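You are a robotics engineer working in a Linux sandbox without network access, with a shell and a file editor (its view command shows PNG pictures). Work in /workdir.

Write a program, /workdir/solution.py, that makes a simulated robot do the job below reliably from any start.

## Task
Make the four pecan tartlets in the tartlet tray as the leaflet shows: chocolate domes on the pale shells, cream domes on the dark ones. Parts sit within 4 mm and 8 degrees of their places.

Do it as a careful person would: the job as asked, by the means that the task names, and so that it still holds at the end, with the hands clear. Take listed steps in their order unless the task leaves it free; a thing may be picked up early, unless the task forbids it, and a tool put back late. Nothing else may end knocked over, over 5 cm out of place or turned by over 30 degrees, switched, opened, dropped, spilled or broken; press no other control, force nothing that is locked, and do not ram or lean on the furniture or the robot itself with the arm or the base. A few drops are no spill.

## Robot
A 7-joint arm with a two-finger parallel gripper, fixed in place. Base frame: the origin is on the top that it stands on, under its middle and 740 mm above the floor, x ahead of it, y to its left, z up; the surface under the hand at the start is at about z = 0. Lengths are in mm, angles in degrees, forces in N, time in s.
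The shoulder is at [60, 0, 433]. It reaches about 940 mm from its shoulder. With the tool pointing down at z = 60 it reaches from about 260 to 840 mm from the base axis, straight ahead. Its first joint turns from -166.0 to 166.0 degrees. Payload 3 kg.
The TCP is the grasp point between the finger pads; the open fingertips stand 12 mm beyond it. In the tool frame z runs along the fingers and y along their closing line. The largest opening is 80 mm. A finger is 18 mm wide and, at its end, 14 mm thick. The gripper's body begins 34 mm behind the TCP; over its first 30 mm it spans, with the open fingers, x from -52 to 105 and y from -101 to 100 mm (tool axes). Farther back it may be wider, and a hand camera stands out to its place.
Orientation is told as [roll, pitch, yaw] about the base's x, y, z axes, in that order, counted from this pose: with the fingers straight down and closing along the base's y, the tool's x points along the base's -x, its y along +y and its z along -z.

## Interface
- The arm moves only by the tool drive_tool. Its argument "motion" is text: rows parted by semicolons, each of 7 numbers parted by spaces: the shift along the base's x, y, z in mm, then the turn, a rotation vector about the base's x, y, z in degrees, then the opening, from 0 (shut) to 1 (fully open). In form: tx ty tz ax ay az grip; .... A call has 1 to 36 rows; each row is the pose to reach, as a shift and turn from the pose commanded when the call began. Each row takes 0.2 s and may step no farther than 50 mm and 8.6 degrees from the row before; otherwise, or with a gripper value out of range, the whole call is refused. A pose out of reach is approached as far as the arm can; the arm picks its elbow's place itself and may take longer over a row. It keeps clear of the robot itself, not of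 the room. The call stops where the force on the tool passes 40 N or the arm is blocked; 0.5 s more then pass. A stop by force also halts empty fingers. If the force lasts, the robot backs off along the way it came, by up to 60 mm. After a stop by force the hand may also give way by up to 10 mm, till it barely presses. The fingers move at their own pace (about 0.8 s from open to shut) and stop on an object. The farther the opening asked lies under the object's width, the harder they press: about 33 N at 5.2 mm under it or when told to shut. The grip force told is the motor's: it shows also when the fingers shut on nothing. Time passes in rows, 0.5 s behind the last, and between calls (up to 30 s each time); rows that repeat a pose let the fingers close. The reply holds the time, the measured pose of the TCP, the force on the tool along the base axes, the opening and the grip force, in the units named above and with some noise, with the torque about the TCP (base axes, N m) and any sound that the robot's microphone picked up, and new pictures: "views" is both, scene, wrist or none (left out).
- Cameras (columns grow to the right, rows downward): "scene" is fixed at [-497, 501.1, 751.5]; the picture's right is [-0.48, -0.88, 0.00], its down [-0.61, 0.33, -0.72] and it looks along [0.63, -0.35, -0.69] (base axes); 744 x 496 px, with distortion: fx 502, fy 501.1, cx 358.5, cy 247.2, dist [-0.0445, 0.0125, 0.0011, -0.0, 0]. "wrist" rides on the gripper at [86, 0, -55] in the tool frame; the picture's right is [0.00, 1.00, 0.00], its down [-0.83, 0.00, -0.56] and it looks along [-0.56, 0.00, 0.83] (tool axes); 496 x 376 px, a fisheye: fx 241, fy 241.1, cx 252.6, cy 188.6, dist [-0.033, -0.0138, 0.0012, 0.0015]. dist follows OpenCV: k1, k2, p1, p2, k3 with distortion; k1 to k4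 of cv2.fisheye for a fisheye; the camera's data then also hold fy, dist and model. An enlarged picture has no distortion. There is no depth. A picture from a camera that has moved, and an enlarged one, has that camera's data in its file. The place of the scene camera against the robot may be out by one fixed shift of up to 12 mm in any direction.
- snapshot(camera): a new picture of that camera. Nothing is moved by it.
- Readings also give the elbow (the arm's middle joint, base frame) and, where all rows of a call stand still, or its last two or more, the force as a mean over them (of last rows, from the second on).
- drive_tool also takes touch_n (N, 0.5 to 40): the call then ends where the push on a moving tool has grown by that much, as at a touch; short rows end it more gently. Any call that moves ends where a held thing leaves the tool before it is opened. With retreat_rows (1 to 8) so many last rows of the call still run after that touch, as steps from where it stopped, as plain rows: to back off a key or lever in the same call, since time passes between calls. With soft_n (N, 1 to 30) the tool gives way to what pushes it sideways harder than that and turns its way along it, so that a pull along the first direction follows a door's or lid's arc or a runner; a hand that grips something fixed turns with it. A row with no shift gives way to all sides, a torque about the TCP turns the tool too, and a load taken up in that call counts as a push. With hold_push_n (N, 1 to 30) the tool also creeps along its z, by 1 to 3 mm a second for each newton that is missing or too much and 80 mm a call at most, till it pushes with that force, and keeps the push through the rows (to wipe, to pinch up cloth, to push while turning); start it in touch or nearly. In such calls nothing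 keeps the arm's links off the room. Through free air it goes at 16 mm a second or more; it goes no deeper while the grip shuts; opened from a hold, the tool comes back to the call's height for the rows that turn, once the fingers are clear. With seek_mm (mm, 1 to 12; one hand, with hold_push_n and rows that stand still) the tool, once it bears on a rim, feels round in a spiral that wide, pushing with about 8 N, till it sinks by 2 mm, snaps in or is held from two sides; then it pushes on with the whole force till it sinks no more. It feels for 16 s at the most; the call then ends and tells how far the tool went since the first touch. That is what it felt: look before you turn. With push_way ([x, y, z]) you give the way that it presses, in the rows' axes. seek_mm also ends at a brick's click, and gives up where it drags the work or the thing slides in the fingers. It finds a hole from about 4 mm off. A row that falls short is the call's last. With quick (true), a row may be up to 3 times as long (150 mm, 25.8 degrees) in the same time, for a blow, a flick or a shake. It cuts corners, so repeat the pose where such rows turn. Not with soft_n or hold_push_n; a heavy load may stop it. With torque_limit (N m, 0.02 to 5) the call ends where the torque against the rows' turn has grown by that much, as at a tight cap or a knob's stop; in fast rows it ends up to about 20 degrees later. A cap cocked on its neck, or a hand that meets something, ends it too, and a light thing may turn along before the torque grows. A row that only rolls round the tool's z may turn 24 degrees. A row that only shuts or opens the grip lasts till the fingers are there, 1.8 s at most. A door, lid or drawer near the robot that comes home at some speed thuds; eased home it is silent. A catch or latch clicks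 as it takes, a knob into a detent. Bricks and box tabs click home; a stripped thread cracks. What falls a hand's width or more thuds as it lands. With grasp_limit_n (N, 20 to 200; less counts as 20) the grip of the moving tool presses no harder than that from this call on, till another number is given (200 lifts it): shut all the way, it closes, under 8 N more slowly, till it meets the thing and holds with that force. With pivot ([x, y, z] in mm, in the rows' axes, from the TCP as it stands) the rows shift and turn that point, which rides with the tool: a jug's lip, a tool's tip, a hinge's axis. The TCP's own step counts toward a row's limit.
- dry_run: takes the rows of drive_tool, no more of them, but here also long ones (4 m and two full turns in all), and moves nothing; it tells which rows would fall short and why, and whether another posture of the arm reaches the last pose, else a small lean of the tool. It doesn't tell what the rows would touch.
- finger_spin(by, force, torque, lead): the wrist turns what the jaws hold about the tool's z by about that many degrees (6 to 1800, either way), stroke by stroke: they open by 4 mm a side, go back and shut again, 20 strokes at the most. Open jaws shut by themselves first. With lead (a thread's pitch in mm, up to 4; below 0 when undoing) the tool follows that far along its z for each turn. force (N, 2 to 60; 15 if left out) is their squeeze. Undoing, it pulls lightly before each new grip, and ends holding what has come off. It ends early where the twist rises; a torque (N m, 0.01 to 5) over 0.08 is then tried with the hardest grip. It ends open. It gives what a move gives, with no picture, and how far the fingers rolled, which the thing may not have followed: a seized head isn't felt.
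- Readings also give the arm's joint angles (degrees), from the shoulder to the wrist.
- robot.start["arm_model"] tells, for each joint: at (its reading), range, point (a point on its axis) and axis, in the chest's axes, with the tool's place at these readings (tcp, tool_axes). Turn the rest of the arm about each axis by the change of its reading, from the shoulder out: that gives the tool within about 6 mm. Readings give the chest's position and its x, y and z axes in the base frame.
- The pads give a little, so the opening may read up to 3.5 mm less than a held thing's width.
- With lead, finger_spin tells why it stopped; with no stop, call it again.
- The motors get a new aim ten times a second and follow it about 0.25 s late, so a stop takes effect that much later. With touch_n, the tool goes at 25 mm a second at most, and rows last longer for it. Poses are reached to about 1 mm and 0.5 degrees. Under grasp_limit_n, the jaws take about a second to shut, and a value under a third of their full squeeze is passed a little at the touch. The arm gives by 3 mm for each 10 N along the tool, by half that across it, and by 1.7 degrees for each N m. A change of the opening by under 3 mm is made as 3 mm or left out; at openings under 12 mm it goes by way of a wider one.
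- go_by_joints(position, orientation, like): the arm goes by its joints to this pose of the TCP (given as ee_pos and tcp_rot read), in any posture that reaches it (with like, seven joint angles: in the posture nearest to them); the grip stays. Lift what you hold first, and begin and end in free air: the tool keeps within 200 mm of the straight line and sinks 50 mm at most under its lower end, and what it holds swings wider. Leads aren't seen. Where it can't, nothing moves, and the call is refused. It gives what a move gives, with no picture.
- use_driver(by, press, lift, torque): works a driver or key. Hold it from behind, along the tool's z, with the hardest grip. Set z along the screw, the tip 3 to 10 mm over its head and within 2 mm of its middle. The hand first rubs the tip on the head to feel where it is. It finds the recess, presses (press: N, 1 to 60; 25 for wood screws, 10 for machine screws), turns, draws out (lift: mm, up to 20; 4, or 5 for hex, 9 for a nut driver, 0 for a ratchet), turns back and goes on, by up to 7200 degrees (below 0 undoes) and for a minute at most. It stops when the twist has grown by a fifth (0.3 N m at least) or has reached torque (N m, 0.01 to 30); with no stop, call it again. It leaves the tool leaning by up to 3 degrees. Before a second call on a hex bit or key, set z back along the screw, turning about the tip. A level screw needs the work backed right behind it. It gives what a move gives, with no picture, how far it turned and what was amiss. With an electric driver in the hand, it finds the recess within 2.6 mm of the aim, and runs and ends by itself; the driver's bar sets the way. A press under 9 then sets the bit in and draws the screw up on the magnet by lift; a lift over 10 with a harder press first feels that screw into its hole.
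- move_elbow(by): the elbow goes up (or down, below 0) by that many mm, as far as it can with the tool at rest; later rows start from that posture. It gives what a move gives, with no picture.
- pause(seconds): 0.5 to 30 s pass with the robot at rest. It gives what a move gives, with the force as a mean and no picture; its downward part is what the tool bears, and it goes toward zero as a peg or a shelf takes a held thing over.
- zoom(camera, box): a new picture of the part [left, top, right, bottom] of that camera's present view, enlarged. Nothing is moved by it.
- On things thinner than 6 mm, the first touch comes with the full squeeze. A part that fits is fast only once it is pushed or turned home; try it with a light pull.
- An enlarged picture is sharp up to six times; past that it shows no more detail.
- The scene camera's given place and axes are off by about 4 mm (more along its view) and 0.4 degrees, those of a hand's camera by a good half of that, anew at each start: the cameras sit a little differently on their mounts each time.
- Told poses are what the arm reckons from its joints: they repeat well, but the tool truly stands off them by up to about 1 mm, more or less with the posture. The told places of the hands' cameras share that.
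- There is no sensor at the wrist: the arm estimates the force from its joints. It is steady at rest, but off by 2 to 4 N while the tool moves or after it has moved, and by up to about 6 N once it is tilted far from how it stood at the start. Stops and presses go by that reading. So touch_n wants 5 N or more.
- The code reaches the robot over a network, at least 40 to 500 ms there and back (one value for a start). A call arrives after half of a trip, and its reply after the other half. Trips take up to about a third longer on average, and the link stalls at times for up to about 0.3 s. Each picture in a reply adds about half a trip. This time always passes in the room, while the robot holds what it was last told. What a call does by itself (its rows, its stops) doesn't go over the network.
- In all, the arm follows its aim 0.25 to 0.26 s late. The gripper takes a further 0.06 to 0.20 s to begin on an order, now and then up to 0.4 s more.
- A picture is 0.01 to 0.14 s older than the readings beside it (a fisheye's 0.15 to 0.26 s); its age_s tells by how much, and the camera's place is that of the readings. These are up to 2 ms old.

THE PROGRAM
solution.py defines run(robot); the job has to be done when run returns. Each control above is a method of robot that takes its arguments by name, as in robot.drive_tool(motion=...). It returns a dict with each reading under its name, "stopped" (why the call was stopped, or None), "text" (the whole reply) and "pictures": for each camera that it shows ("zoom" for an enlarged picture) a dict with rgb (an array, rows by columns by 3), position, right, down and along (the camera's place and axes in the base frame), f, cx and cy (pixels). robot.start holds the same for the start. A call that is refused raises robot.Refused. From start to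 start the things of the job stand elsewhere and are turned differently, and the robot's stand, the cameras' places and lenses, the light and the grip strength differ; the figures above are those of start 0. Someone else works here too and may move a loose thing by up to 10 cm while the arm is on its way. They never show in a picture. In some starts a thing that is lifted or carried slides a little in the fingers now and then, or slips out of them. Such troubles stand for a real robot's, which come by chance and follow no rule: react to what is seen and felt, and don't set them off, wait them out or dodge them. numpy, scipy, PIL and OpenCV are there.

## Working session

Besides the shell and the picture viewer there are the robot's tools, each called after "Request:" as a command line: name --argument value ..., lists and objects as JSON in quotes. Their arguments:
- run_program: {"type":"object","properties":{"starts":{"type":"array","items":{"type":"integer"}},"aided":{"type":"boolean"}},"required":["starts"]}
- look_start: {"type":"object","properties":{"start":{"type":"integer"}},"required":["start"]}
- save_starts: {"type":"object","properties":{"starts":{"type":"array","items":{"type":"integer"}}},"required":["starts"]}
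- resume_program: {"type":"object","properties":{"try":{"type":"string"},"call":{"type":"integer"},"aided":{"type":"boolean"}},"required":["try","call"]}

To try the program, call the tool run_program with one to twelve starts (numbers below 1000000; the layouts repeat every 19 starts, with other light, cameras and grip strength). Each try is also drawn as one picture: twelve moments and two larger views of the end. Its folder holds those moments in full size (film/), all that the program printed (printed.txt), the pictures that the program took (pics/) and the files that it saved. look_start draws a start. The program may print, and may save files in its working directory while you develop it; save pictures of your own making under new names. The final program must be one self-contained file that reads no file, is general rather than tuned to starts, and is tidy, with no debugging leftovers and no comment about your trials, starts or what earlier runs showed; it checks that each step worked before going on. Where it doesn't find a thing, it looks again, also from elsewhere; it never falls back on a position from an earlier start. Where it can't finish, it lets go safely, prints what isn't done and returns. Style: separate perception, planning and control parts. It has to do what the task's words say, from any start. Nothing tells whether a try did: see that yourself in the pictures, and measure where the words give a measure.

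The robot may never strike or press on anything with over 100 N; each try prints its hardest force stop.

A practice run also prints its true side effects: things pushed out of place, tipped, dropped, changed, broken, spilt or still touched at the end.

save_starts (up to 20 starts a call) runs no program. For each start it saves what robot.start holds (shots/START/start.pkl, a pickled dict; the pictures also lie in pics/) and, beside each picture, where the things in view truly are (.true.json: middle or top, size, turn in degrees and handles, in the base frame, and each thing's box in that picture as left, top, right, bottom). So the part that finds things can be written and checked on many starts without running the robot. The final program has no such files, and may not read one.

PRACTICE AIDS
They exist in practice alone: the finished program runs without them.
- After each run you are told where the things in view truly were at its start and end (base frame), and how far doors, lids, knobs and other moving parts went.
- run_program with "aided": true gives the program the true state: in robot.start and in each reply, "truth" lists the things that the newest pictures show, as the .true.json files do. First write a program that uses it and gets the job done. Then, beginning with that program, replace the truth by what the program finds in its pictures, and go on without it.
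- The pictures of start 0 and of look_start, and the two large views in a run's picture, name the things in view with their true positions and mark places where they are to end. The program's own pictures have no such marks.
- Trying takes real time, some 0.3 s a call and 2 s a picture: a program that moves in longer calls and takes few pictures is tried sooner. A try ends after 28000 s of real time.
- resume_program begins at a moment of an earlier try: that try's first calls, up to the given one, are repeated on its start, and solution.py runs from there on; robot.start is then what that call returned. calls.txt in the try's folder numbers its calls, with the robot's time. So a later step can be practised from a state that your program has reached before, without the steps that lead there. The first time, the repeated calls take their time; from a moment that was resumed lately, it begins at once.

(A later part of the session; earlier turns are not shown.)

```bash
cd /workdir; cat dev/p2_plan.py
```

```text
# ----------------------------------------------------------------------------------------------
# Planning
# ----------------------------------------------------------------------------------------------

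FULLY_OPEN = 80.0
FINGER_PLAY = 14.0    # how much wider than a part the fingers stand while they go round it
CARRY_LEVEL = 36.0    # just over the loose parts
EMPTY_LEVEL = 42.0
SURVEY_HEIGHT = 400.0
SURVEY_ANGLES = (-100, -58, -16, 26, 68, 110)
SURVEY_TOURS = ((380, 0), (330, 21), (420, -21))  # radius, and shift of the angles
CAMERA = Pose((86, 0, -55), turn("xz", [-34, 90]))


def tool_axes(yaw, lean):
    """The tool pointing down, with its wrist leaning towards the camera's side."""
    return turn("yz", [-lean, yaw]) @ TOOL_DOWN


class Kinematics:
    """The arm's joints, for many postures at once."""

    def __init__(self, start):
        model = start["arm_model"]
        chest = Pose(start["chest position"], np.transpose(start["chest axes"]))
        self.rest = np.array(model["at"], float)
        self.low, self.high = np.transpose(model["range"])
        self.points = chest.apply(model["point"])
        self.axes = unit(np.array(model["axis"]) @ chest.R.T)
        self.tool = chest @ Pose(model["tcp"], np.transpose(model["tool_axes"]))
        self.crosses = [np.cross(np.eye(3), axis) for axis in self.axes]

    def forward(self, joints):
        """The tool's place and axes, and each joint's point and axis."""
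        angles = np.radians(joints - self.rest)[..., None, None]
        R, shift, points, axes = np.tile(np.eye(3), (len(joints), 1, 1)), 0, [], []
        for index, cross in enumerate(self.crosses):
            points.append(R @ self.points[index] + shift)
            axes.append(R @ self.axes[index])
            angle = angles[:, index]
            R = R @ (np.eye(3) + np.sin(angle) * cross + (1 - np.cos(angle)) * (cross @ cross))
            shift = points[-1] - R @ self.points[index]
        return R @ self.tool.p + shift, R @ self.tool.R, np.stack(points, axis=1), np.stack(axes, axis=1)

    def pose(self, joints):
        place, R, _, _ = self.forward(joints[None])
        return Pose(place[0], R[0])

    def room(self, joints):
        """How far each joint is from its ends."""
        return np.minimum(joints - self.low, self.high - joints)

    def solve(self, places, rotations, joints, free=np.ones(7), rounds=14):
        """The postures nearest to the given ones that reach these poses, and whether they do."""
        for _ in range(rounds):
            place, R, points, axes = self.forward(joints)
            error = np.hstack([(places - place) / 300, np.cross(R, rotations, axis=1).sum(axis=2) / 2])
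            slopes = np.concatenate([np.cross(axes, place[:, None] - points) / 300, axes], axis=2) * free[:, None]
            gram = slopes.transpose(0, 2, 1) @ slopes + 1e-3 * np.eye(6)
            step = np.degrees(slopes @ np.linalg.solve(gram, error[..., None]))[..., 0]
            joints = joints + step * 25 / np.maximum(np.abs(step).max(axis=1, keepdims=True), 25)
        middle = (self.low + self.high) / 2
        joints = middle + (joints - middle + 180) % 360 - 180
        return joints, (np.linalg.norm(error, axis=1) < 0.003) & (self.room(joints).min(axis=1) > 2.5)

    def postures(self, poses):
        """Postures for these tool poses, one for each roll of the forearm, and the index of each one's pose."""
        places, rotations = np.array([pose.p for pose in poses]), np.array([pose.R for pose in poses])
        rolls = [0, 20, 45] + ([75, 105, 130, 150] if reach(places).min() < 330 else [])
        rolls = np.unique(np.outer(rolls, [-1, 1]))
        index, roll = np.repeat(np.arange(len(poses)), len(rolls)), np.tile(rolls, len(poses))
        swing = azimuth(places - 200 * rotations[:, :, 2])[index]
        yaw = np.degrees(np.arctan2(-rotations[:, 1, 0], -rotations[:, 0, 0]))[index]
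        seeds = np.stack(np.broadcast_arrays(swing, 25, 0, 135, roll, 20, swing - yaw - roll), axis=1)
        joints, found = self.solve(places[index], rotations[index], seeds, free=np.arange(7) != 4, rounds=20)
        return joints[found], index[found]


def hand_spheres():
    """The hand and its camera as spheres (x, y, z, radius) in the tool's frame."""
    return np.array([(x, y, -46, 12) for x in (-8, 8) for y in np.linspace(-89, 89, 9)]
                    + [(0, y, -78, 30 - abs(y) / 13) for y in np.linspace(-78, 78, 5)]
                    + [(-41, y, z, 11) for y in (-10, 10) for z in (-61, -81)]
                    + [(x, y, z, 0) for x, z in ((96, -48), (110, -69)) for y in (-21, 0, 21)]
                    + [(93, -8, -66, 15), (93, 8, -66, 15), (55, 0, -88, 14)]
                    + [(0, 0, z, 47) for z in (-145, -190, -240)], float)


class Body:
    """The arm, the hand and what it holds, as spheres."""

    def __init__(self, kinematics, opening, load=None, kind=None):
        self.kinematics, self.load = kinematics, load
        inner = opening / 2
        tips = [(x, side * (inner + y), 12, 0) for side in (-1, 1) for x in (-9, 9) for y in (0, 14)]
        tips += [(0, side * (inner + 10), -4, 11) for side in (-1, 1)]
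        if load is not None:
            rings = kind.shape.points.reshape(-1, 60, 3)[[0, 1], ::5].reshape(-1, 3)
            tips += [(*point, 0) for point in load.apply(rings)]
        hand = np.vstack([hand_spheres(), [(0, side * (inner + 19), -24, 14) for side in (-1, 1)]])
        self.in_tool = np.vstack([tips, hand])[:, :3]
        self.radii = np.r_[np.array(tips)[:, 3], hand[:, 3] + 2, 80, 60, 50, 32, 32, 56, 50]
        self.floors = np.where(np.arange(len(self.radii)) < len(tips), 0.5, BOARD_TOP + 3)

    def centres(self, joints):
        place, R, points, axes = self.kinematics.forward(joints)
        wrist, along, aside = points[:, 4], axes[:, 4], axes[:, 5]
        arm = [points[:, 3]] + [wrist - back * along + out * aside
                                for back, out in ((220, 0), (180, 45), (120, 80), (70, 88), (0, 68), (0, 0))]
        return np.concatenate([place[:, None] + self.in_tool @ R.transpose(0, 2, 1), np.stack(arm, axis=1)], axis=1)


class Obstacles:
    """What the arm has to keep clear of: tall blocks, low things on the table, and the table."""

    def __init__(self, blocks, things, level=0.0):
        self.blocks, self.things, self.level = blocks, things, level

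    def intrusion(self, body, joints, extra=0.0):
        """How deep each posture reaches into the margins round the obstacles; extra widens them."""
        centres = body.centres(joints)
        bottoms = centres[..., 2] - body.radii
        depth = np.maximum(np.maximum(body.floors, self.level) + min(extra, 3) - bottoms, 0) ** 2
        for block in self.blocks:
            depth += np.maximum(11 + extra + body.radii - block.distance(centres), 0) ** 2
        low = bottoms < 65 + extra
        spots, radii = centres[low], np.broadcast_to(body.radii, low.shape)[low]
        depth[low] += sum(np.maximum(2 + extra + radii - thing.distance(spots), 0) ** 2 for thing in self.things)
        return np.sqrt(depth.sum(axis=1))


def hold_pose(kind, grip_turn, lean):
    """The tool's pose in a part's frame: tips as low as they may be, pads bearing well inside their edges."""
    sin, cos = np.sin(np.radians(abs(lean))), np.cos(np.radians(lean))
    inset = (kind.hold_height - kind.tip_height) / (sin + cos)
    x = min(abs(lean) / 20, 1) * (9 - inset)
    z = 12 - (kind.hold_height - kind.tip_height - (9 - x) * sin) / cos
    R = tool_axes(grip_turn, lean)
    return Pose(kind.hold_height * UP - R @ [np.sign(lean) * x, 0, z], R)


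def release_height(kind, hold):
    """How far over its seat a part in this hold is let go, so that the fingertips touch nothing."""
    corners = hold.apply([(x, y, 12) for x in (-9, 9) for y in (-kind.shape.radius, kind.shape.radius)])
    return max(0.5, kind.tip_limit - corners[:, 2].min())


@dataclass
class Stance:
    """A way to come at a part or a seat from above."""
    hold: Pose          # of the tool, in the frame of the part or the seat
    lift: float         # of the hover over that
    joints: np.ndarray  # at the hover
    cost: float
    width: float = 0.0


class World:
    """What is known to lie where, and what that leaves to do."""

    def __init__(self):
        self.leaflet, self.tray, self.loose = None, None, []
        self.layers = dict.fromkeys(WELLS, 0)
        self.vacated = []

    def seat(self, well, layer):
        return self.tray @ Pose((*well, RECIPE[well][layer].seat))

    def stack(self, well):
        return [Part(RECIPE[well][layer], self.seat(well, layer)) for layer in range(self.layers[well])]

    def well_at(self, point):
        return next((well for well in WELLS if np.linalg.norm(self.tray.local(point)[:2] - well) < 34), None)

    def stack_at(self, point):
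        well = self.well_at(point)
        return self.stack(well) if well else []

    def on_tray(self, point):
        return np.all(np.abs(self.tray.local(point)[:2]) < TRAY_HALF)

    def open_wells(self):
        """The unfinished wells in working order: layer by layer, and first those next to the robot's plate."""
        wells = [well for well, count in self.layers.items() if count < len(RECIPE[well])]
        return sorted(wells, key=lambda well: (self.layers[well], STAND[0].distance(self.seat(well, 0).p)))

    def choose(self, well):
        """The loose part to put in this well next, if one is known."""
        parts = [part for part in self.loose if part.kind is RECIPE[well][self.layers[well]]]
        return min(parts, default=None, key=lambda part: (
            self.well_at(part.middle) != well, part.failures, part.pose.distance(self.tray)))

    def spare_places(self):
        """Free, flat places where a part can be set down, those in easy reach first."""
        taken = np.array([part.middle for part in self.loose] + [self.tray.apply((*well, 0)) for well in WELLS])
        places = [place for place in self.vacated if np.linalg.norm(taken - place.p, axis=1).min() > 85]
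        return sorted(places, key=lambda place: abs(reach(place.p) - 480))[:3]

    def revise(self, found, views, centre, half):
        """Take over what the views show of a square of the table; the stacks in the tray are watched apart."""
        found = [part for part in found if not self.stack_at(part.middle)]
        for known in list(self.loose):
            twin = next((p for p in found if p.kind is known.kind and p.pose.distance(known.pose) < 28), None)
            in_sight = (np.abs(known.middle - centre)[:2].max() < half - 65 and not self.on_tray(known.middle)
                        and any(view.sees(known.middle + 42 * circle(8)).all() for view in views))
            if twin:
                found.remove(twin)
                known.pose = known.pose.shifted((twin.middle - known.middle) * [1, 1, 0])
            elif in_sight:
                self.loose.remove(known)
        self.loose += found

    def blocks(self):
        """The tall things. Behind the leaflet and the parts the room is not known, so that is barred as well."""
        if self.leaflet is None:
            return list(STAND)
        walls = []
        for skew in (-12, 12):
            frame = upright(self.leaflet.p, self.leaflet.yaw + skew)
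            depth = max([225] + [frame.local(part.middle)[1] + 150 for part in self.loose])
            walls.append(Box((-2000, depth, -500), (2000, depth + 1000, 2000), frame))
        return [*STAND, *leaflet_blocks(self.leaflet), *walls]

    def low_things(self, work_at=None, wider=0.0):
        """The tray and the parts. Of those at the point of work only the stack counts, and a little lower."""
        def near(part):
            return work_at is not None and np.linalg.norm((part.middle - work_at)[:2]) < 25

        stacked = [part for well in WELLS for part in self.stack(well) if part.kind is not FILLING]
        things = [part.column(wider) for part in self.loose + stacked if not near(part)]
        things += [part.column(lower=2.5) for part in stacked if near(part)]
        if self.tray:
            things.append(Box((-TRAY_HALF[0], -TRAY_HALF[1], 0), (*TRAY_HALF, TRAY_TOP - 1.5), self.tray))
        return things

    def obstacles(self, level=0.0, work_at=None):
        """The obstacles for a way at or over a level, or for work on what lies at a point."""
        rails = [Box((-45, -7, -RAIL_TOP), (45, 7, -2), upright(part.pose.p, part.pose.yaw)) for part in self.loose
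                 if part.kind is PECAN and (work_at is None or np.linalg.norm((part.middle - work_at)[:2]) > 25)]
        return Obstacles(self.blocks(), self.low_things(work_at) + rails, level)


class Planner:
    LEANS = (0, 8, 15, 22, 28, -12, -22)

    def __init__(self, kinematics):
        self.kinematics = kinematics

    def strain(self, joints, body, obstacles):
        """How awkward each posture is; infinite where it comes too near to something."""
        cramped = np.sum(np.maximum(1 - self.kinematics.room(joints) / 22, 0) ** 2, axis=1)
        twisted = (joints[:, 2] / 70) ** 2 + np.abs(joints[:, 4]) / 200
        stretched = np.maximum(55 - joints[:, 3], 0) / 25
        tight = obstacles.intrusion(body, joints, extra=9) / 7
        return np.where(obstacles.intrusion(body, joints) > 0, np.inf, 3 * cramped + twisted + stretched + tight)

    @staticmethod
    def travel(start, goals):
        return np.max(np.abs(goals - start) * [1, 1, 1.3, 1, 1.3, 1, 0.6], axis=-1) / 110

    def stances(self, target, kind, hold, body, obstacles, level):
        """Ways to bring the tool to a hold on the target, turned as the part's symmetry allows."""
        holds = [upright((0, 0, 0), yaw) @ hold for yaw in range(0, 360, 15 if kind.shape.round else 180)]
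        poses = [target @ turned for turned in holds]
        joints, index = self.kinematics.postures(poses)
        costs = self.strain(joints, body, obstacles)
        joints, index, costs = (array[np.isfinite(costs)] for array in (joints, index, costs))
        if not len(joints):
            return []
        lifts = np.maximum(level - (body.centres(joints)[..., 2] - body.radii).min(axis=1), 18)
        places = np.array([poses[i].p for i in index]) + np.outer(lifts, UP)
        hovers, found = self.kinematics.solve(places, np.array([poses[i].R for i in index]), joints, rounds=7)
        costs = (costs + self.strain(hovers, body, obstacles)) / 2
        return [Stance(holds[index[k]], lifts[k], hovers[k], costs[k]) for k in np.flatnonzero(found & np.isfinite(costs))]

    def seatings(self, start, seat, kind, hold, width, obstacles):
        """Ways to set a held part on its seat, best first."""
        body = Body(self.kinematics, width + FINGER_PLAY / 2)
        level = CARRY_LEVEL + 5 + kind.tip_height
        stances = self.stances(seat.shifted(release_height(kind, hold) * UP), kind, hold, body, obstacles, level)
        return sorted(stances, key=lambda stance: stance.cost + self.travel(start, stance.joints))

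    def grasps(self, start, part, obstacles, seat, seat_obstacles):
        """Ways to take a part such that it can then be set on its seat, best first."""
        grasps, kind = [], part.kind
        for (grip_turn, width), lean in itertools.product(kind.grips, self.LEANS):
            handicap = abs(lean) / 25 + (lean < 0) / 2 + grip_turn / 90
            if len(grasps) > 8 and handicap > min(grasp.cost for grasp in grasps):
                continue
            hold = hold_pose(kind, grip_turn, lean)
            ends = self.seatings(start, seat, kind, hold, width, seat_obstacles)
            if not ends:
                continue
            end_joints, end_costs = np.array([end.joints for end in ends]), np.array([end.cost for end in ends])
            body = Body(self.kinematics, width + FINGER_PLAY)
            for grasp in self.stances(part.pose, kind, hold, body, obstacles, CARRY_LEVEL + 7 + kind.tip_height):
                slant = abs(np.degrees(np.arcsin((part.pose.R @ grasp.hold.R)[2, 1])))
                grasp.width = width
                grasp.cost += (handicap + slant / 8 + self.travel(start, grasp.joints) / 2
                               + np.min(end_costs + self.travel(grasp.joints, end_joints) / 2))
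                grasps.append(grasp)
        return sorted(grasps, key=lambda grasp: grasp.cost)

    def lookouts(self, start, target, distance, body, obstacles, earlier=()):
        """Postures that look down at the target from about that far and not as the earlier eyes did, best first."""
        poses, costs = [], []
        for yaw, lean, aside, scale in itertools.product(range(0, 360, 30), (-25, -10, 5, 22), (0, 20), (1, 1.4)):
            R = tool_axes(yaw, lean)
            sight = R @ CAMERA.R @ turn("x", aside)[:, 2]
            eye = target - scale * distance * sight
            if not any(block.hides(eye, target + 35 * circle(6)).any() for block in obstacles.blocks):
                poses.append(Pose(eye - R @ CAMERA.p, R))
                costs.append(angle_between(sight, -UP) / 25 + 2 * (scale - 1) + abs(lean) / 60
                             + sum(max(0, 3 - angle_between(sight, target - other) / 10) for other in earlier))
        if not poses:
            return []
        joints, index = self.kinematics.postures(poses)
        costs = np.array(costs)[index] + self.strain(joints, body, obstacles) + self.travel(start, joints)
        return [joints[k] for k in np.argsort(costs) if np.isfinite(costs[k])]

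    def faults(self, joints, body, obstacles):
        """What is wrong with postures on the way: too near to something, cramped, or carrying high or aslant."""
        faults = [obstacles.intrusion(body, joints, extra=8),
                  np.linalg.norm(np.maximum(8 - self.kinematics.room(joints), 0), axis=1)]
        if body.load is not None:
            place, R, _, _ = self.kinematics.forward(joints)
            faults += [np.maximum((place + R @ body.load.p)[:, 2] - obstacles.level - 8, 0) / 12,
                       np.maximum(angle_between(R @ body.load.R[:, 2], UP) - 8, 0) / 12]
        return np.stack(faults, axis=1)

    @staticmethod
    def between(stops, body, spacing):
        """Postures along straight joint moves through the stops, close enough to miss nothing."""
        path = [stops[0]]
        for a, b in zip(stops, stops[1:]):
            hops = np.linalg.norm(np.diff(body.centres(np.linspace(a, b, 5)), axis=0), axis=2).max(axis=1)
            path += list(np.linspace(a, b, int(hops.sum() / spacing) + 3)[1:])

    def relax(self, path, body, obstacles):
        """Pull a path tight, like a band that the faults push aside."""
        path, count = path.copy(), len(path) - 2
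        tension = 0.15 * np.kron(2 * np.eye(count) - np.eye(count, k=1) - np.eye(count, k=-1), np.eye(7))
        probes = np.vstack([np.zeros(7), 0.05 * np.eye(7)])
        for damping in np.geomspace(0.01, 1.0, 22):
            faults = self.faults((path[1:-1, None] + probes).reshape(-1, 7), body, obstacles).reshape(count, 8, -1)
            slopes = (faults[:, 1:] - faults[:, :1]) / 0.05
            pull = 0.15 * np.diff(path, 2, axis=0) - np.einsum("njf,nf->nj", slopes, faults[:, 0])
            stiffness = tension + block_diag(*(slopes @ slopes.transpose(0, 2, 1))) + damping * np.eye(7 * count)
            step = np.linalg.solve(stiffness, pull.ravel()).reshape(count, 7)
            path[1:-1] += step * 8 / max(np.abs(step).max(), 8)
        return path

    def thin_out(self, path, body, obstacles):
        """The fewest stops of a path between which straight joint moves do about as well; None if it is blocked."""
        allowed = obstacles.intrusion(body, path[[0, -1]], extra=2)
        carried = self.faults(path, body, obstacles)[:, 2:].sum(axis=1)
        stops, here = [], 0
        while here < len(path) - 1:
            for there in range(len(path) - 1, here, -1):
                if np.abs(path[there] - path[here])[:6].max() > 65 and there > here + 1:
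                    continue
                move = self.between(path[[here, there]], body, 10)
                near_end = np.abs(move[:, None] - path[[0, -1]]).max(axis=2) < 12
                if (np.all(obstacles.intrusion(body, move, extra=2) <= 0.5 + np.max(near_end * allowed, axis=1))
                        and self.kinematics.room(path[there]).min() > 2
                        and self.faults(move, body, obstacles)[:, 2:].sum(axis=1).max() < carried[here:there + 1].max() + 1):
                    break
            else:
                return None
            stops.append(path[there])
            here = there
        return stops

    def route(self, start, goal, body, obstacles):
        """Stops on a clear way from one posture to another; None if none is found."""
        drawn_in = [[np.r_[end[0], pitch, 0, 145, end[4], 35 - pitch, end[6]] for end in (start, goal)] for pitch in (10, -15)]
        for detour in [[]] + drawn_in:
            path = self.between([start, *detour, goal], body, 40)
            if body.load is not None or detour or obstacles.intrusion(body, path, extra=5).max() > 0:
                path = self.relax(path, body, obstacles)
            stops = self.thin_out(path, body, obstacles)
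            if stops:
                return stops
        return None
```

```bash
cd /workdir; cat dev/p3_job.py
```

```text
# ----------------------------------------------------------------------------------------------
# Control
# ----------------------------------------------------------------------------------------------

class Trouble(Exception):
    """A step did not work out."""


class Arm:
    """The robot's moves and its grip."""

    ROW_TIME = 0.2
    TOUCH = 8.0
    LIGHT_HOLD = 0.9
    FINGER_STEP = 4.0  # the jaws follow no smaller change exactly

    def __init__(self, robot):
        self.robot = robot
        self.opening = FULLY_OPEN
        self.last_felt = None
        self._read(robot.start)

    def _read(self, reply):
        self.pose = Pose(reply["ee_pos"], turn("xyz", reply["tcp_rot"]) @ TOOL_DOWN)
        self.joints = np.array(reply["joint angles"], float)
        self.width, self.squeeze = reply["gripper_width"], reply["grip_force"]
        self.lost_touch = "left the tool" in (reply["stopped"] or "")
        self.stopped = None if self.lost_touch else reply["stopped"]
        if self.squeeze > 0.35 or self.lost_touch:
            self.last_felt = self.pose.p

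    def _drive(self, steps, **options):
        rows = [" ".join(f"{value:.4f}" for value in (*step, self.opening / FULLY_OPEN)) for step in steps]
        self._read(self.robot.drive_tool(motion="; ".join(rows), **options))

    def slide(self, goal, speed=80.0, feeling=False):
        """Move the tool straight to a near pose, if feeling only up to a touch. Tells how far it stays from it."""
        for _ in range(3):
            step = self.pose.step_to(goal)
            count = int(min(35, max(np.linalg.norm(step[:3]) / speed / self.ROW_TIME, np.linalg.norm(step[3:]) / 5) + 2))
            shares = (1 - np.cos(np.linspace(0, np.pi, count + 1)[1:])) / 2
            self._drive(np.outer(np.r_[shares, 1], step), **({"touch_n": self.TOUCH} if feeling else {}))
            if not self.lost_touch:
                break
        return self.pose.distance(goal)

    def swing(self, pose, joints):
        """Go to a pose by the joints. Tells whether the robot took the order."""
        orientation = Rotation.from_matrix(pose.R @ TOOL_DOWN).as_euler("xyz", degrees=True)
        for _ in range(3):
            try:
                self._read(self.robot.go_by_joints(position=pose.p.tolist(), orientation=orientation.tolist(),
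                                                   like=joints.tolist()))
            except self.robot.Refused:
                return False
            if not self.lost_touch:
                break
        return True

    def settle(self):
        self._read(self.robot.pause(seconds=0.5))

    def set_fingers(self, opening):
        self.opening = min(opening, FULLY_OPEN)
        self._drive(np.zeros((2, 6)))

    def grip_lightly(self, width):
        """Close a hair farther each time, up to the first touch: stalled jaws may squeeze with all their force."""
        for opening in width - np.arange(0.2, 3.6, 0.3):
            self.set_fingers(opening + self.FINGER_STEP)
            self.set_fingers(opening)
            if self.squeeze > self.LIGHT_HOLD:
                return True
        return False

    def grip_firmly(self, width):
        self.set_fingers(width - 4)
        return self.squeeze > 2

    def let_go(self):
        self.set_fingers(self.width + 9)


class Eyes:
    """The hand camera."""

    def __init__(self, robot, arm, world):
        self.robot, self.arm, self.world = robot, arm, world
        self.lens = View(robot.start["pictures"]["wrist"], Pose(), [])
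        self.on_tool = arm.pose.inverse() @ self.lens.told
        self.mount = Pose()

    def _view(self, picture, point):
        view = View(picture, self.mount, [])
        view.blocks = hand_blocks(self.tool(view), self.arm.width) + self.world.blocks()
        if point is not None:
            view.blocks += self.world.low_things(point, wider=2)
        return view

    def tool(self, view):
        """Where the tool stood when the view was taken."""
        return view.told @ self.on_tool.inverse()

    def wide(self, point=None):
        """The whole view; with a point, the parts that are not at it count as things in the way."""
        return self._view(self.robot.snapshot(camera="wrist")["pictures"]["wrist"], point)

    def close_up(self, point, radius):
        """An enlarged view of what lies within a radius of the point."""
        camera = self.arm.pose @ self.on_tool
        pixels = self.lens.project(point + radius * circle(12) @ camera.R.T, camera)
        half = min(max(np.ptp(pixels, axis=0).max() / 2, 30), self.lens.size.min() / 2)
        middle = np.clip((pixels.min(axis=0) + pixels.max(axis=0)) / 2, half, self.lens.size - half)
        corner, side = np.int32(middle - half), int(2 * half)
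        box = [int(value) for value in (*corner, *(corner + side))]
        return self._view(self.robot.zoom(camera="wrist", box=box)["pictures"]["zoom"], point)

    def of_part(self, part):
        return self.close_up(part.middle, part.kind.shape.radius + 17)

    def of_fingers(self):
        view = self.close_up(self.arm.pose.p, 62)
        view.blocks = []
        return view


@dataclass
class Load:
    """A part in the hand."""
    part: Part
    pose: Pose    # in the tool's frame
    width: float


class Mover:
    """Takes the arm about on planned ways."""

    def __init__(self, arm, world, kinematics):
        self.arm, self.world, self.kinematics = arm, world, kinematics
        self.planner = Planner(kinematics)
        self.load = None

    def body(self):
        if self.load:
            return Body(self.kinematics, self.load.width, self.load.pose, self.load.part.kind)
        return Body(self.kinematics, FULLY_OPEN)

    def way(self):
        return self.world.obstacles(CARRY_LEVEL if self.load else EMPTY_LEVEL)

    def travel(self, goal):
        """Go to a posture along a clear way. Tells whether there is one."""
        stops = self.planner.route(self.arm.joints, goal, self.body(), self.way())
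        for joints in stops or []:
            if not self.arm.swing(self.kinematics.pose(joints), joints):
                return False
            if self.arm.stopped:
                raise Trouble(f"the arm was stopped on its way: {self.arm.stopped}")
        if stops:
            self.arm.settle()
        return stops is not None

    def travel_to_one(self, postures):
        """Go to the first of the postures that can be reached, and tell which."""
        for index, joints in enumerate(postures[:8]):
            if self.travel(joints):
                return index
        raise Trouble("found no way for the arm")

    def look_at(self, point, distance, earlier=()):
        eyes = [view.camera.p for view in earlier]
        self.travel_to_one(self.planner.lookouts(self.arm.joints, point, distance, self.body(), self.way(), eyes))

    def tour(self, radius, shift):
        """Stop at places round the robot from which the hand camera overlooks the table."""
        angles = np.clip(np.array(SURVEY_ANGLES) + shift, -110, 110)
        for angle in angles[::1 if abs(self.arm.joints[0] - angles[0]) < abs(self.arm.joints[0] - angles[-1]) else -1]:
            joints, _ = self.kinematics.postures([Pose(around_arm(radius, angle, SURVEY_HEIGHT), tool_axes(angle, -22))])
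            if len(joints) and self.travel(joints[np.argmin(np.abs(joints[:, 4]))]):
                yield

    def rise(self):
        """Straight up, till the hand and its load are over the loose parts."""
        body = self.body()
        bottom = (body.centres(self.arm.joints[None])[0, :, 2] - body.radii).min()
        if bottom < 70:
            self.arm.slide(self.arm.pose.shifted(max(self.way().level + 5 - bottom, 18) * UP), speed=50)

    def withdraw(self):
        """Take the empty hand off what it was at."""
        if self.arm.opening < FULLY_OPEN:
            if self.arm.squeeze > 0.35:
                self.arm.let_go()
            self.rise()
            self.arm.set_fingers(FULLY_OPEN)


# ----------------------------------------------------------------------------------------------
# The job
# ----------------------------------------------------------------------------------------------

class Scout:
    """Keeps what is known of the table up to date."""

    def __init__(self, mover, eyes, world):
        self.mover, self.eyes, self.world = mover, eyes, world
        self.table = None
        self.tours = itertools.cycle(SURVEY_TOURS)

    def first_survey(self):
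        """Find the camera's place on the hand, the leaflet, the tray and the parts."""
        arm = self.mover.arm
        arm.slide(Pose([*arm.pose.p[:2], SURVEY_HEIGHT], arm.pose.R), speed=120)
        views, fingers = [], []
        for _ in SURVEY_TOURS:
            for _ in self.mover.tour(*next(self.tours)):
                views.append(self.eyes.wide())
                if len(fingers) < 5:
                    fingers.append(self.eyes.of_fingers())
            self.eyes.mount = find_mount(fingers, [self.eyes.tool(view) for view in fingers])
            for view in views:
                view.camera = view.told @ self.eyes.mount
            self.table = table_colour(views)
            self.world.leaflet = find_leaflet(views, self.table)
            if self.world.leaflet is None:
                continue
            for view in views:
                view.blocks += leaflet_blocks(self.world.leaflet)
            self.world.tray = find_tray(views, self.table)
            if self.world.tray:
                self.note_parts(views, ARM_AXIS, 960)
                return
        raise Trouble("could not find the tray and the leaflet")

    def survey_again(self):
        self.note_parts([self.eyes.wide() for _ in self.mover.tour(*next(self.tours))], ARM_AXIS, 960)

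    def note_parts(self, views, centre, half):
        self.world.revise(find_parts(views, self.table, centre, half), views, centre, half)

    def search_near(self, point):
        self.mover.look_at(point, 300)
        self.note_parts([self.eyes.wide()], point, 260)

    def find_tray_again(self):
        self.mover.look_at(self.world.tray.p, 380)
        tray = find_tray([self.eyes.wide()], self.table)
        tray = tray or find_tray([self.eyes.wide() for _ in self.mover.tour(*next(self.tours))], self.table)
        if tray is None:
            raise Trouble("lost sight of the tray")
        self.world.tray = tray

    def check_tray(self):
        """The tray's place as the camera sees it from where it is now."""
        view, load = self.eyes.wide(self.world.tray.p), self.mover.load
        if load:
            side = load.part.kind.shape.radius + 3
            view.blocks.append(Box((-side, -side, 0), (side, side, 20), self.eyes.tool(view) @ load.pose))
        fit = fit_pose([view], TRAY, self.world.tray, np.array([4, 4, 3, 0.3, 0.3, 1]), spans=(8, 6, 4, 3, 2, 2))
        if fit.support < 0.55:
            self.find_tray_again()
            raise Trouble("the tray is not where it was")
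        self.world.tray = upright([*fit.pose.p[:2], 0], fit.pose.yaw)

    def fit(self, part, views, shift, tilt):
        """Fit a part to close views, as it looks against what it lies on."""
        shape = part.kind.shape
        if self.world.on_tray(part.middle):
            stack = self.world.stack_at(part.middle)
            shape = shape_against(part.kind, stack[-1].kind.colour if stack else TRAY_COLOUR)
        return fit_part(views, shape, part.pose, shift, tilt)

    def locate(self, part, views):
        """Bring a loose part's pose up to date with close views of it."""
        fit = self.fit(part, views, shift=6, tilt=10)
        if fit.latest < 0.5:
            raise Trouble(f"a {part.kind.name} is not where it was seen")
        part.pose = fit.pose
        if fit.pose.tilt < 5:
            levels = [] if self.world.on_tray(part.middle) else [0, BOARD_TOP, RAIL_TOP]
            z = next((level for level in levels if abs(level - fit.pose.p[2]) < 3), fit.pose.p[2])
            part.pose = upright([*fit.pose.p[:2], z], fit.pose.yaw)

    def inspect(self, well, part, views=()):
        """Look down on a part that should be the next layer of a well, and count it if it sits there."""
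        self.mover.look_at(part.middle, 190, views)
        self.check_tray()
        view = self.eyes.of_part(part)
        view.play /= 5
        fit = self.fit(part, [*views, view], shift=3, tilt=6)
        if fit.latest < 0.5:
            self.world.loose.remove(part)
            self.search_near(part.middle)
            raise Trouble(f"a {part.kind.name} is not on its seat")
        part.pose = fit.pose
        off = self.world.seat(well, self.world.layers[well]).inverse() @ fit.pose
        askew = 0 if part.kind.shape.round else abs((off.yaw + 90) % 180 - 90)
        shift = np.linalg.norm(off.apply(part.kind.shape.height / 2 * UP)[:2])
        if shift > 2.8 or abs(off.p[2]) > 5 or off.tilt > 7 or askew > 5:
            raise Trouble(f"a {part.kind.name} sits {shift:.1f} mm and {max(off.tilt, askew):.0f} degrees off its place")
        self.world.loose.remove(part)
        self.world.layers[well] += 1


class Handler:
    """Takes parts and sets them down."""

    def __init__(self, mover, scout):
        self.mover, self.scout = mover, scout
        self.arm, self.eyes, self.world, self.planner = mover.arm, scout.eyes, scout.world, mover.planner

    def grasps(self, part, targets):
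        """Ways to take a part, for the first of the targets that any hold allows."""
        obstacles = self.world.obstacles(work_at=part.middle)
        for target in targets:
            grasps = self.planner.grasps(self.arm.joints, part, obstacles, target, self.world.obstacles(work_at=target.p))
            if grasps:
                return grasps
        raise Trouble(f"found no way to take a {part.kind.name}")

    def pick(self, part, targets):
        """Take a part in a hold with which it can be set down on one of the targets."""
        name = part.kind.name
        self.mover.look_at(part.middle, 170)
        self.scout.note_parts([self.eyes.wide()], part.middle, 180)
        if part not in self.world.loose:
            raise Trouble(f"a {name} is not where it was seen")
        views = [self.eyes.of_part(part)]
        self.scout.locate(part, views)
        for _ in range(3):
            planned, grasps = part.pose, self.grasps(part, targets)
            grasp = grasps[self.mover.travel_to_one([grasp.joints for grasp in grasps])]
            views.append(self.eyes.of_part(part))
            self.scout.locate(part, views)
            if planned.distance(part.pose) < 5 and planned.angle(part.pose) < 6:
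                break
        else:
            raise Trouble(f"the views of a {name} do not agree")
        self.arm.opening = grasp.width + FINGER_PLAY
        over = part.kind.shape.height - part.kind.tip_height + 7
        if self.arm.slide((part.pose @ grasp.hold).shifted(over * UP)) > 3:
            raise Trouble(f"could not come at a {name}")
        self.scout.locate(part, views + [self.eyes.of_part(part)])
        if self.arm.slide(part.pose @ grasp.hold, speed=25, feeling=True) > 2.5:
            raise Trouble(f"the fingers met something at a {name}")
        if self.arm.stopped:
            self.arm.slide(self.arm.pose.shifted(0.8 * UP))
        if not (self.arm.grip_lightly if part.kind.delicate else self.arm.grip_firmly)(grasp.width):
            self.arm.let_go()
            raise Trouble(f"the fingers missed a {name}")
        pose = self.arm.pose.inverse() @ part.pose
        self.mover.load = Load(part, pose.shifted([0, -pose.apply(part.kind.hold_height * UP)[1], 0]), grasp.width)
        self.world.loose.remove(part)
        if part.pose.tilt < 1 and part.pose.p[2] <= BOARD_TOP:
            self.world.vacated.append(part.pose)
        self.mover.rise()
        self.watch_load()

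    def watch_load(self):
        """See that the part is still in the fingers, and how it sits there now."""
        load = self.mover.load
        view = self.eyes.of_part(Part(load.part.kind, self.arm.pose @ load.pose))
        tool = self.eyes.tool(view)
        fit = fit_part([view], load.part.kind.shape, tool @ load.pose, shift=1.5, tilt=4)
        felt = np.array_equal(self.arm.last_felt, self.arm.pose.p)
        if fit.support > (0.5 if felt else 0.7) and (felt or fit.pose.distance(tool @ load.pose) < 5):
            load.pose = tool.inverse() @ fit.pose
        elif not felt:
            self.unload(upright([*self.arm.last_felt[:2], BOARD_TOP / 2], (tool @ load.pose).yaw))
            raise Trouble(f"a {load.part.kind.name} slipped out of the fingers")

    def unload(self, pose):
        part, self.mover.load = self.mover.load.part, None
        part.pose = pose
        self.world.loose.append(part)

    def release_pose(self, target):
        """The tool's pose, near the present one, that has the load over the target."""
        load = self.mover.load
        kind, hold = load.part.kind, load.pose.inverse()
        yaw = (target.inverse() @ self.arm.pose @ load.pose).yaw
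        return target @ upright(release_height(kind, hold) * UP, yaw if kind.shape.round else 180 * round(yaw / 180)) @ hold

    def carry(self, target):
        """Bring the load over a target. Tells whether its hold allows that."""
        load = self.mover.load
        for _ in range(3):
            seatings = self.planner.seatings(self.arm.joints, target, load.part.kind, load.pose.inverse(),
                                             load.width, self.world.obstacles(work_at=target.p))
            if not seatings:
                return False
            self.mover.travel_to_one([seating.joints for seating in seatings])
            planned = self.release_pose(target)
            self.watch_load()
            if planned.distance(self.release_pose(target)) < 6 and planned.angle(self.release_pose(target)) < 7:
                break
        return True

    def set_down(self, target, leeway=4.0):
        """Lower the load on the target below it and let go."""
        goal = self.release_pose(target)
        self.arm.slide(Pose([*goal.p[:2], max(self.arm.pose.p[2], goal.p[2])], goal.R), speed=40)
        if self.arm.slide(goal, speed=20, feeling=True) > leeway:
            self.mover.rise()
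            raise Trouble(f"a {self.mover.load.part.kind.name} met something over its place")
        pose = self.arm.pose @ self.mover.load.pose
        self.arm.let_go()
        self.unload(upright([*pose.p[:2], target.p[2]], pose.yaw))
        self.mover.withdraw()

    def set_aside(self):
        """Put the load down on a spare place."""
        place = next((place for place in self.world.spare_places() if self.carry(place)), None)
        if place is None:
            raise Trouble(f"found no place for a {self.mover.load.part.kind.name}")
        self.set_down(place, leeway=10)


class Job:
    """Works through the leaflet, and goes over a step again where it did not work out."""

    TRIES_PER_LAYER = 9

    def __init__(self, robot):
        self.arm, self.world = Arm(robot), World()
        self.eyes = Eyes(robot, self.arm, self.world)
        self.mover = Mover(self.arm, self.world, Kinematics(robot.start))
        self.scout = Scout(self.mover, self.eyes, self.world)
        self.handler = Handler(self.mover, self.scout)
        self.tries = dict.fromkeys(itertools.product(WELLS, range(len(DARK_TARTLET))), 0)

    def next_well(self):
        wells = [well for well in self.world.open_wells() if self.tries[well, self.world.layers[well]] < self.TRIES_PER_LAYER]
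        return wells[0] if wells else None

    def add_layer(self, well, part):
        """Bring a part onto the next seat of a well, by way of a spare place if one hold cannot do that."""
        layer = self.world.layers[well]
        if not self.mover.load:
            self.handler.pick(part, [self.world.seat(well, layer), *self.world.spare_places()])
        if not self.handler.carry(self.world.seat(well, layer)):
            self.handler.set_aside()
            return
        self.scout.check_tray()
        self.handler.set_down(self.world.seat(well, layer))
        self.scout.inspect(well, part, [self.eyes.of_part(part)])

    def recover(self, part):
        """Get clear after a step has failed, and find the part again."""
        part.failures += 1
        if self.mover.load:
            self.handler.watch_load()
            return
        self.mover.withdraw()
        if not self.world.stack_at(part.middle):
            self.scout.search_near(part.middle)

    def attempt(self, step, *arguments):
        try:
            step(*arguments)
        except (Trouble, self.arm.robot.Refused) as trouble:
            print(trouble)
            return False
        return True

    def build(self):
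        while well := self.next_well():
            kind = RECIPE[well][self.world.layers[well]]
            self.tries[well, self.world.layers[well]] += 1
            load = self.mover.load
            part = load.part if load else self.world.choose(well)
            if part is None:
                self.attempt(self.scout.survey_again)
            elif part.kind is not kind:
                self.attempt(self.handler.set_aside)
            elif not self.attempt(self.add_layer, well, part) and not self.attempt(self.recover, part):
                self.attempt(self.recover, part)

    def audit(self):
        """Look once more at the top of each tartlet; what is amiss counts as loose again."""
        for well in WELLS:
            if self.world.layers[well]:
                part = self.world.stack(well)[-1]
                self.world.layers[well] -= 1
                self.world.loose.append(part)
                self.attempt(self.scout.inspect, well, part)

    def leave(self):
        """Let go of everything and take the hand clear."""
        if self.mover.load and not self.attempt(self.handler.set_aside) and self.mover.load:
            self.arm.slide(self.arm.pose.shifted(-CARRY_LEVEL * UP), speed=15, feeling=True)
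            self.mover.load = None
        self.mover.withdraw()
        if self.world.tray:
            self.mover.look_at(self.world.tray.p, 380)

    def work(self):
        if self.attempt(self.scout.first_survey):
            for _ in range(3):
                self.build()
                self.audit()
                if not self.next_well():
                    break
        self.attempt(self.leave)
        for well, count in self.world.layers.items():
            if count < len(RECIPE[well]):
                print(f"not done at the well {well}:", ", ".join(kind.name for kind in RECIPE[well][count:]))


def run(robot):
    Job(robot).work()
```

```bash
cd /workdir; cat dev/wrap.py; cat dev/lib.py; cat dev/shapefit.py; cat dev/t_survey.py
```

```text
# ---- dev logging ----
import pickle, time, traceback
_NAMES={'plain tartlet shell':PALE_SHELL,'cocoa tartlet shell':DARK_SHELL,'pecan filling disc':FILLING,'bourbon cream dome':CREAM_DOME,'chocolate dome':CHOCOLATE_DOME,'pecan half':PECAN}
LOG=[];LINES=[];STATE={}
np.set_printoptions(precision=1,suppress=True,linewidth=200)
def say(*a): LINES.append('[%d] '%STATE['r'].n+' '.join(str(x) for x in a))
def _P(p): return None if p is None else (p.p.copy(),p.R.copy())
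class _R:
    def __init__(s,r): s.r=r;s.start=r.start;s.Refused=r.Refused;s.n=0;s.truth=None;s.clock=0
    def __getattr__(s,k):
        f=getattr(s.r,k)
        def g(**kw):
            s.n+=1
            try: r=f(**kw)
            except s.r.Refused as e:
                say('REFUSED',k,str(e)[:200]);raise
            if r.get('truth'): s.truth=r['truth']
            s.clock=r.get('clock',s.clock)
            if r['stopped']: say('STOP',k,r['stopped'][:75],r.get('ee_pos'),r.get('wrist_force'),r.get('grip_force'))
            extra=[l for l in r['text'].split('\n') if any(w in l for w in('sound','out of reach','heard','thud','crack'))]
            if extra: say('TEXT',' | '.join(extra)[:260])
            if k=='go_by_joints' and np.abs(np.subtract(r['joint angles'],kw['like']))[[1,3,4,5,6]].max()>14: say('LIKE',np.round(kw['like']),r['joint angles'])
            LOG.append(dict(t='call',n=s.n,k=k,kw=kw,r={a:b for a,b in r.items() if a not in('pictures','truth')}))
            return r
        return g
_view0=Eyes._view
def _view(self,picture,point):
    v=_view0(self,picture,point);r=STATE['r'];v.n=r.n;v.truth=r.truth;J=STATE['job'];L=J.mover.load
    LOG.append(dict(t='view',n=r.n,pic={k:x for k,x in picture.items() if k!='rgb'},mount=_P(self.mount),tool=_P(self.tool(v)),width=self.arm.width,point=point,truth=r.truth,joints=self.arm.joints,table=J.scout.table,
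        tray=_P(J.world.tray),leaflet=_P(J.world.leaflet),layers=dict(J.world.layers),loose=[(p.kind.name,_P(p.pose)) for p in J.world.loose],load=L and (L.part.kind.name,_P(L.pose)),
        stack=[f.name for f in traceback.extract_stack()[-6:-1]]))
    return v
Eyes._view=_view
_fit0=fit_part
def fit_part(views,shape,guess,*a,**kw):
    f=_fit0(views,shape,guess,*a,**kw);st=[x.name for x in traceback.extract_stack()];who=st[-3] if st[-2]=='fit' else st[-2]
    kind=[k for k in KINDS if k.shape.points is shape.points][0]
    mid=f.pose.apply(shape.height/2*UP);T=[t for t in views[-1].truth or [] if _NAMES.get(t['name']) is kind]
    t=min(T,key=lambda t:np.linalg.norm(t['centre']-mid),default=None)
    if t and np.linalg.norm(t['centre']-mid)>25: t=None
    W=STATE['job'].world;x=()
    if who=='inspect':
        w=W.well_at(mid) or (0,0);x=('off',W.tray.local(mid)-[*w,kind.seat+shape.height/2],'yaw %.1f'%((f.pose.yaw-W.tray.yaw+90)%180-90) if not shape.round else '',kind.name,w)
    say(who,len(views),'sup %.2f/%.2f'%(f.support,f.latest),'at',f.pose.p,'tilt %.1f'%f.pose.tilt,'d %.1f/%.1f'%(guess.distance(f.pose),guess.angle(f.pose)),*(('err',mid-t['centre'],'T',t.get('tilt'),'dyaw %.1f'%((f.pose.yaw-t['yaw']+90)%180-90) if not shape.round else '') if t else ()),*x,'F%.1f'%STATE['job'].arm.squeeze if who=='watch_load' else '')
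    LOG.append(dict(t='fit',who=who,views=[v.n for v in views],guess=_P(guess),pose=_P(f.pose),support=f.support,latest=f.latest,truth=t,kind=[kind.name],edge=shape.edge,args=(a,kw)))
    return f
_fp0=fit_pose
def fit_pose(views,shape,guess,*a,**kw):
    f=_fp0(views,shape,guess,*a,**kw)
    if shape is TRAY and traceback.extract_stack()[-2].name=='check_tray': say('tray sup %.2f share %.2f'%(f.support,f.share),f.pose.p,'%.1f'%f.pose.yaw)
    return f
def _after(cls,name,fn):
    f0=getattr(cls,name)
    def f(self,*a,**kw):
        r=f0(self,*a,**kw);fn(self,r,*a);return r
    f.__name__=name;setattr(cls,name,f)
def _g(s,r,w):
    o=[];
    for e in LOG[::-1]:
        if e['t']!='call' or e['k']!='drive_tool' or e['kw']['motion'].count(';')!=1: break
        ask=float(e['kw']['motion'].split()[-1])*80
        if ask<w: o.append('%.1f>%.1f/%.1f'%(ask,e['r']['gripper_width'],e['r']['grip_force']))
    say('GRIP',r,*o[::-1])
_after(Arm,'grip_lightly',_g);_after(Arm,'grip_firmly',_g)
_after(Planner,'grasps',lambda s,r,q,part,*a: say('== grasps',part.kind.name,np.round(part.pose.p),len(r),*((np.int32(r[0].joints),'lean %.0f'%angle_between(r[0].hold.R[:,2],-UP),'w',r[0].width,'cost %.1f'%r[0].cost) if r else ())))
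_after(Planner,'seatings',lambda s,r,q,seat,*a: traceback.extract_stack()[-3].name=='carry' and say('seatings',seat.p,len(r),*((np.int32(r[0].joints),'cost %.1f'%r[0].cost) if r else ())))
_after(Planner,'route',lambda s,r,a,b,*x: r is None and say('NO ROUTE',np.round(a),np.round(b)))
_after(Scout,'first_survey',lambda s,r: say('SURVEY tray',s.world.tray.p,'%.1f'%s.world.tray.yaw,'mount',s.eyes.mount.p,'loose',len(s.world.loose)))
_print=print
def print(*a): say('PRINT',*a)
def run(robot):
    t0=time.time();r=STATE['r']=_R(robot);job=STATE['job']=Job(r)
    try: job.work()
    except Exception: _print(traceback.format_exc()[-900:])
    finally:
        open('log.txt','w').write('\n'.join(LINES)+'\n');pickle.dump(LOG,open('log.pkl','wb'))
        _print('calls',r.n,'real %.0f cpu %.0f'%(time.time()-t0,time.process_time()),'layers',list(job.world.layers.values()),'troubles',sum('PRINT' in l for l in LINES))
import sys,glob,os,pickle,json,time
_src=''.join(open(f).read() for f in sorted(glob.glob('/workdir/dev/p[0-3]_*.py')))
exec(compile(_src,'sol','exec'),globals())
NAMES={'plain tartlet shell':PALE_SHELL,'cocoa tartlet shell':DARK_SHELL,'pecan filling disc':FILLING,'bourbon cream dome':CREAM_DOME,'chocolate dome':CHOCOLATE_DOME,'pecan half':PECAN}
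np.set_printoptions(precision=1,suppress=True,linewidth=200)
def toolpose(r): return Pose(r['ee_pos'],turn('xyz',r['tcp_rot'])@TOOL_DOWN)
def alltruth(replies):
    T=[]
    for r in replies:
        for t in r.get('truth',[]):
            if not any(a['name']==t['name'] and np.linalg.norm(np.subtract(a['centre'],t['centre']))<5 for a in T): T.append(t)
    return T
def UP_(t): return None if t is None else Pose(*t)
class Run:
    def __init__(s,d):
        s.d=glob.glob('/workdir/runs/'+d+'*')[0] if not os.path.isdir(d) else d
        s.log=pickle.load(open(s.d+'/log.pkl','rb'));s.V={e['n']:e for e in s.log if e['t']=='view'};s.fits=[e for e in s.log if e['t']=='fit']
    def rgb(s,n): return cv2.imread(sorted([f for f in glob.glob(s.d+'/pics/*.png') if '/000_' not in f],key=lambda f:int(os.path.basename(f).split('_')[0]))[list(s.V).index(n)-len(s.V)])[...,::-1]
    def world(s,n):
        e=s.V[n];w=World();w.tray=UP_(e['tray']);w.leaflet=UP_(e['leaflet']);w.layers=dict(zip(RECIPE,e['layers'].values()));K={k.name:k for k in KINDS}
        w.loose=[Part(K[k],UP_(p)) for k,p in e['loose']];return w
    def view(s,n):
        e=s.V[n];w=s.world(n);rgb=s.rgb(n)
        v=View(dict(e['pic'],rgb=rgb),UP_(e['mount']),hand_blocks(UP_(e['tool']),e['width'])+w.blocks()+(w.low_things(e['point'],2) if e['point'] is not None else []))
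        v.rgb=rgb;v.n=n;v.tool=UP_(e['tool']);v.e=e;return v
def overlay(v,shape,pose,span=1.5,size=330,label=''):
    k=size/v.rgb.shape[1];im=cv2.resize(v.rgb,None,fx=k,fy=k,interpolation=cv2.INTER_AREA if k<1 else cv2.INTER_CUBIC).copy()
    e=Edges(v,shape,pose,span)
    if e.count:
        ok=(np.abs(e.offsets(pose))<0.3+2*e.blur)&(e.strength>0.2)
        for p,f,o in zip(v.project(pose.apply(e.points)),e.found,ok):
            cv2.circle(im,tuple(np.int32((p+.5)*k*8)),7,(0,255,0) if o else (255,0,255),-1,cv2.LINE_AA,3)
    cv2.putText(im,'%d %s'%(v.n,label),(3,13),0,0.42,(255,0,0),1)
    out=np.zeros((size,size,3),np.uint8);out[:im.shape[0],:im.shape[1]]=im[:size,:size];return out
def sheet(ims,cols=4,out='/tmp/a.png'):
    ims=list(ims);ims+=[0*ims[0]]*(-len(ims)%cols)
    cv2.imwrite(out,np.vstack([np.hstack(ims[i:i+cols]) for i in range(0,len(ims),cols)])[...,::-1])
exec(open('/workdir/dev/lib.py').read())
from scipy.optimize import least_squares
def sd(view,pts,found):
    px=view.project(pts);h=px[cv2.convexHull(np.float32(px),returnPoints=False)[:,0]]
    e=np.roll(h,-1,0)-h;n=unit(e[:,::-1]*[1,-1]);n*=np.sign(np.sum(n*(h-h.mean(0)),1))[:,None]
    return ((found[:,None]-h)*n).sum(2).max(1)
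def shapefit(items,make,x0,xs,rounds=(3,2,1.5,1.5),zs=0.8):
    # items: (views, pose0, true centre, true tilt)
    x=np.array(x0,float);poses=[it[1] for it in items];nv=sum(len(it[0]) for it in items);sl=np.zeros((nv,3));n=len(x)
    for span in rounds:
        sh=make(x);E=[];k=0
        for i,it in enumerate(items):
            for v in it[0]:
                e=Edges(v,sh,poses[i].shifted(sl[k]),span)
                if e.count: ok=e.strength>0.3;E.append((i,k,v,e.found[ok],e.pixels_per_mm.mean()))
                k+=1
        def parts(q):
            return q[:n],[p.nudged(s) for p,s in zip(poses,q[n:n+6*len(items)].reshape(-1,6))],q[n+6*len(items):].reshape(-1,3)
        def res(q):
            xx,P,S=parts(q);s=make(xx);r=[]
            for i,k,v,f,ppm in E:
                d=sd(v,P[i].shifted(S[k]).apply(s.points),f)/ppm/0.2;r.append(np.sign(d)*np.sqrt(np.log1p(d*d))*0.5)
            for p,it,st in zip(P,items,q[n:n+6*len(items)].reshape(-1,6)):
                r.append((p.apply(s.height/2*UP)-it[2])/[.8,.8,zs]);r.append(p.R[:2,2]*57/0.3 if it[3]==0 else [(p.tilt-it[3])/0.5,0]);r.append([st[5]/(1 if s.round else 10)])
            r.append(S.ravel()/0.45);r.append((xx-x0)/xs)
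            return np.concatenate(r)
        q=np.r_[x,np.zeros(6*len(items)),sl.ravel()]
        def jac(q):
            r0=res(q);return np.stack([(res(q+0.02*e)-r0)/0.02 for e in np.eye(len(q))],1)
        for _ in range(3):
            J=jac(q);q=q-np.linalg.lstsq(J,res(q),rcond=None)[0]
        x,poses,sl=parts(q);print(span,np.round(x,2).tolist(),'cost %.0f'%(res(q)**2).sum(),flush=True)
    return x,poses,sl
def items_of(R,kind,who='refit'):
    G={}
    for f in R.fits:
        if kind in f['kind'][0] and f['who']==who and f['truth'] and f['support']>0.5: G[f['views'][0]]=f
    return [([R.view(n) for n in f['views']],UP_(f['pose']),np.array(f['truth']['centre']),f['truth'].get('tilt') or 0) for f in G.values()]
exec(open('/workdir/dev/lib.py').read())
for f in sorted(glob.glob('runs/009*/survey.pkl')):
    L=pickle.load(open(f,'rb'));T=alltruth([e['reply'] for e in L]);t0=time.time()
    views=[View(e['reply']['pictures']['wrist'],Pose(),hand_blocks(toolpose(e['pose']),80)+list(STAND)) for e in L]
    table=table_colour(views);lf=find_leaflet(views,table);t1=time.time()
    for v in views: v.blocks+=leaflet_blocks(lf)
    tray=find_tray(views,table);t2=time.time()
    parts=find_parts(views,table,ARM_AXIS,960);t3=time.time()
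    print(f,table,'leaf',upright(lf.p,lf.yaw).apply([0,96.5,0]),round(lf.yaw,1),fit_pose(views,LEAFLET,lf,ON_TABLE,(4,)).support,'tray',tray.p,round(tray.yaw,1),fit_pose(views,TRAY,tray,ON_TABLE,(3,)).support,'t %.1f %.1f %.1f'%(t1-t0,t2-t1,t3-t2))
    print('   ',[(t['centre'],t['yaw']) for t in T if t['name'] in('leaflet','tartlet tray')])
    o=[]
    for p in parts:
        t=min((t for t in T if t['name'] in NAMES),key=lambda t:np.linalg.norm(t['centre'][:2]-p.pose.p[:2]));d=np.linalg.norm(t['centre'][:2]-p.pose.p[:2])
        o.append('%s %.0f m%.0f'%(p.kind.name[:4],d,p.misfit)+('' if NAMES[t['name']] is p.kind and d<12 else ' WRONG %s'%p.pose.p))
    print('   ',len(parts),'; '.join(o))
```

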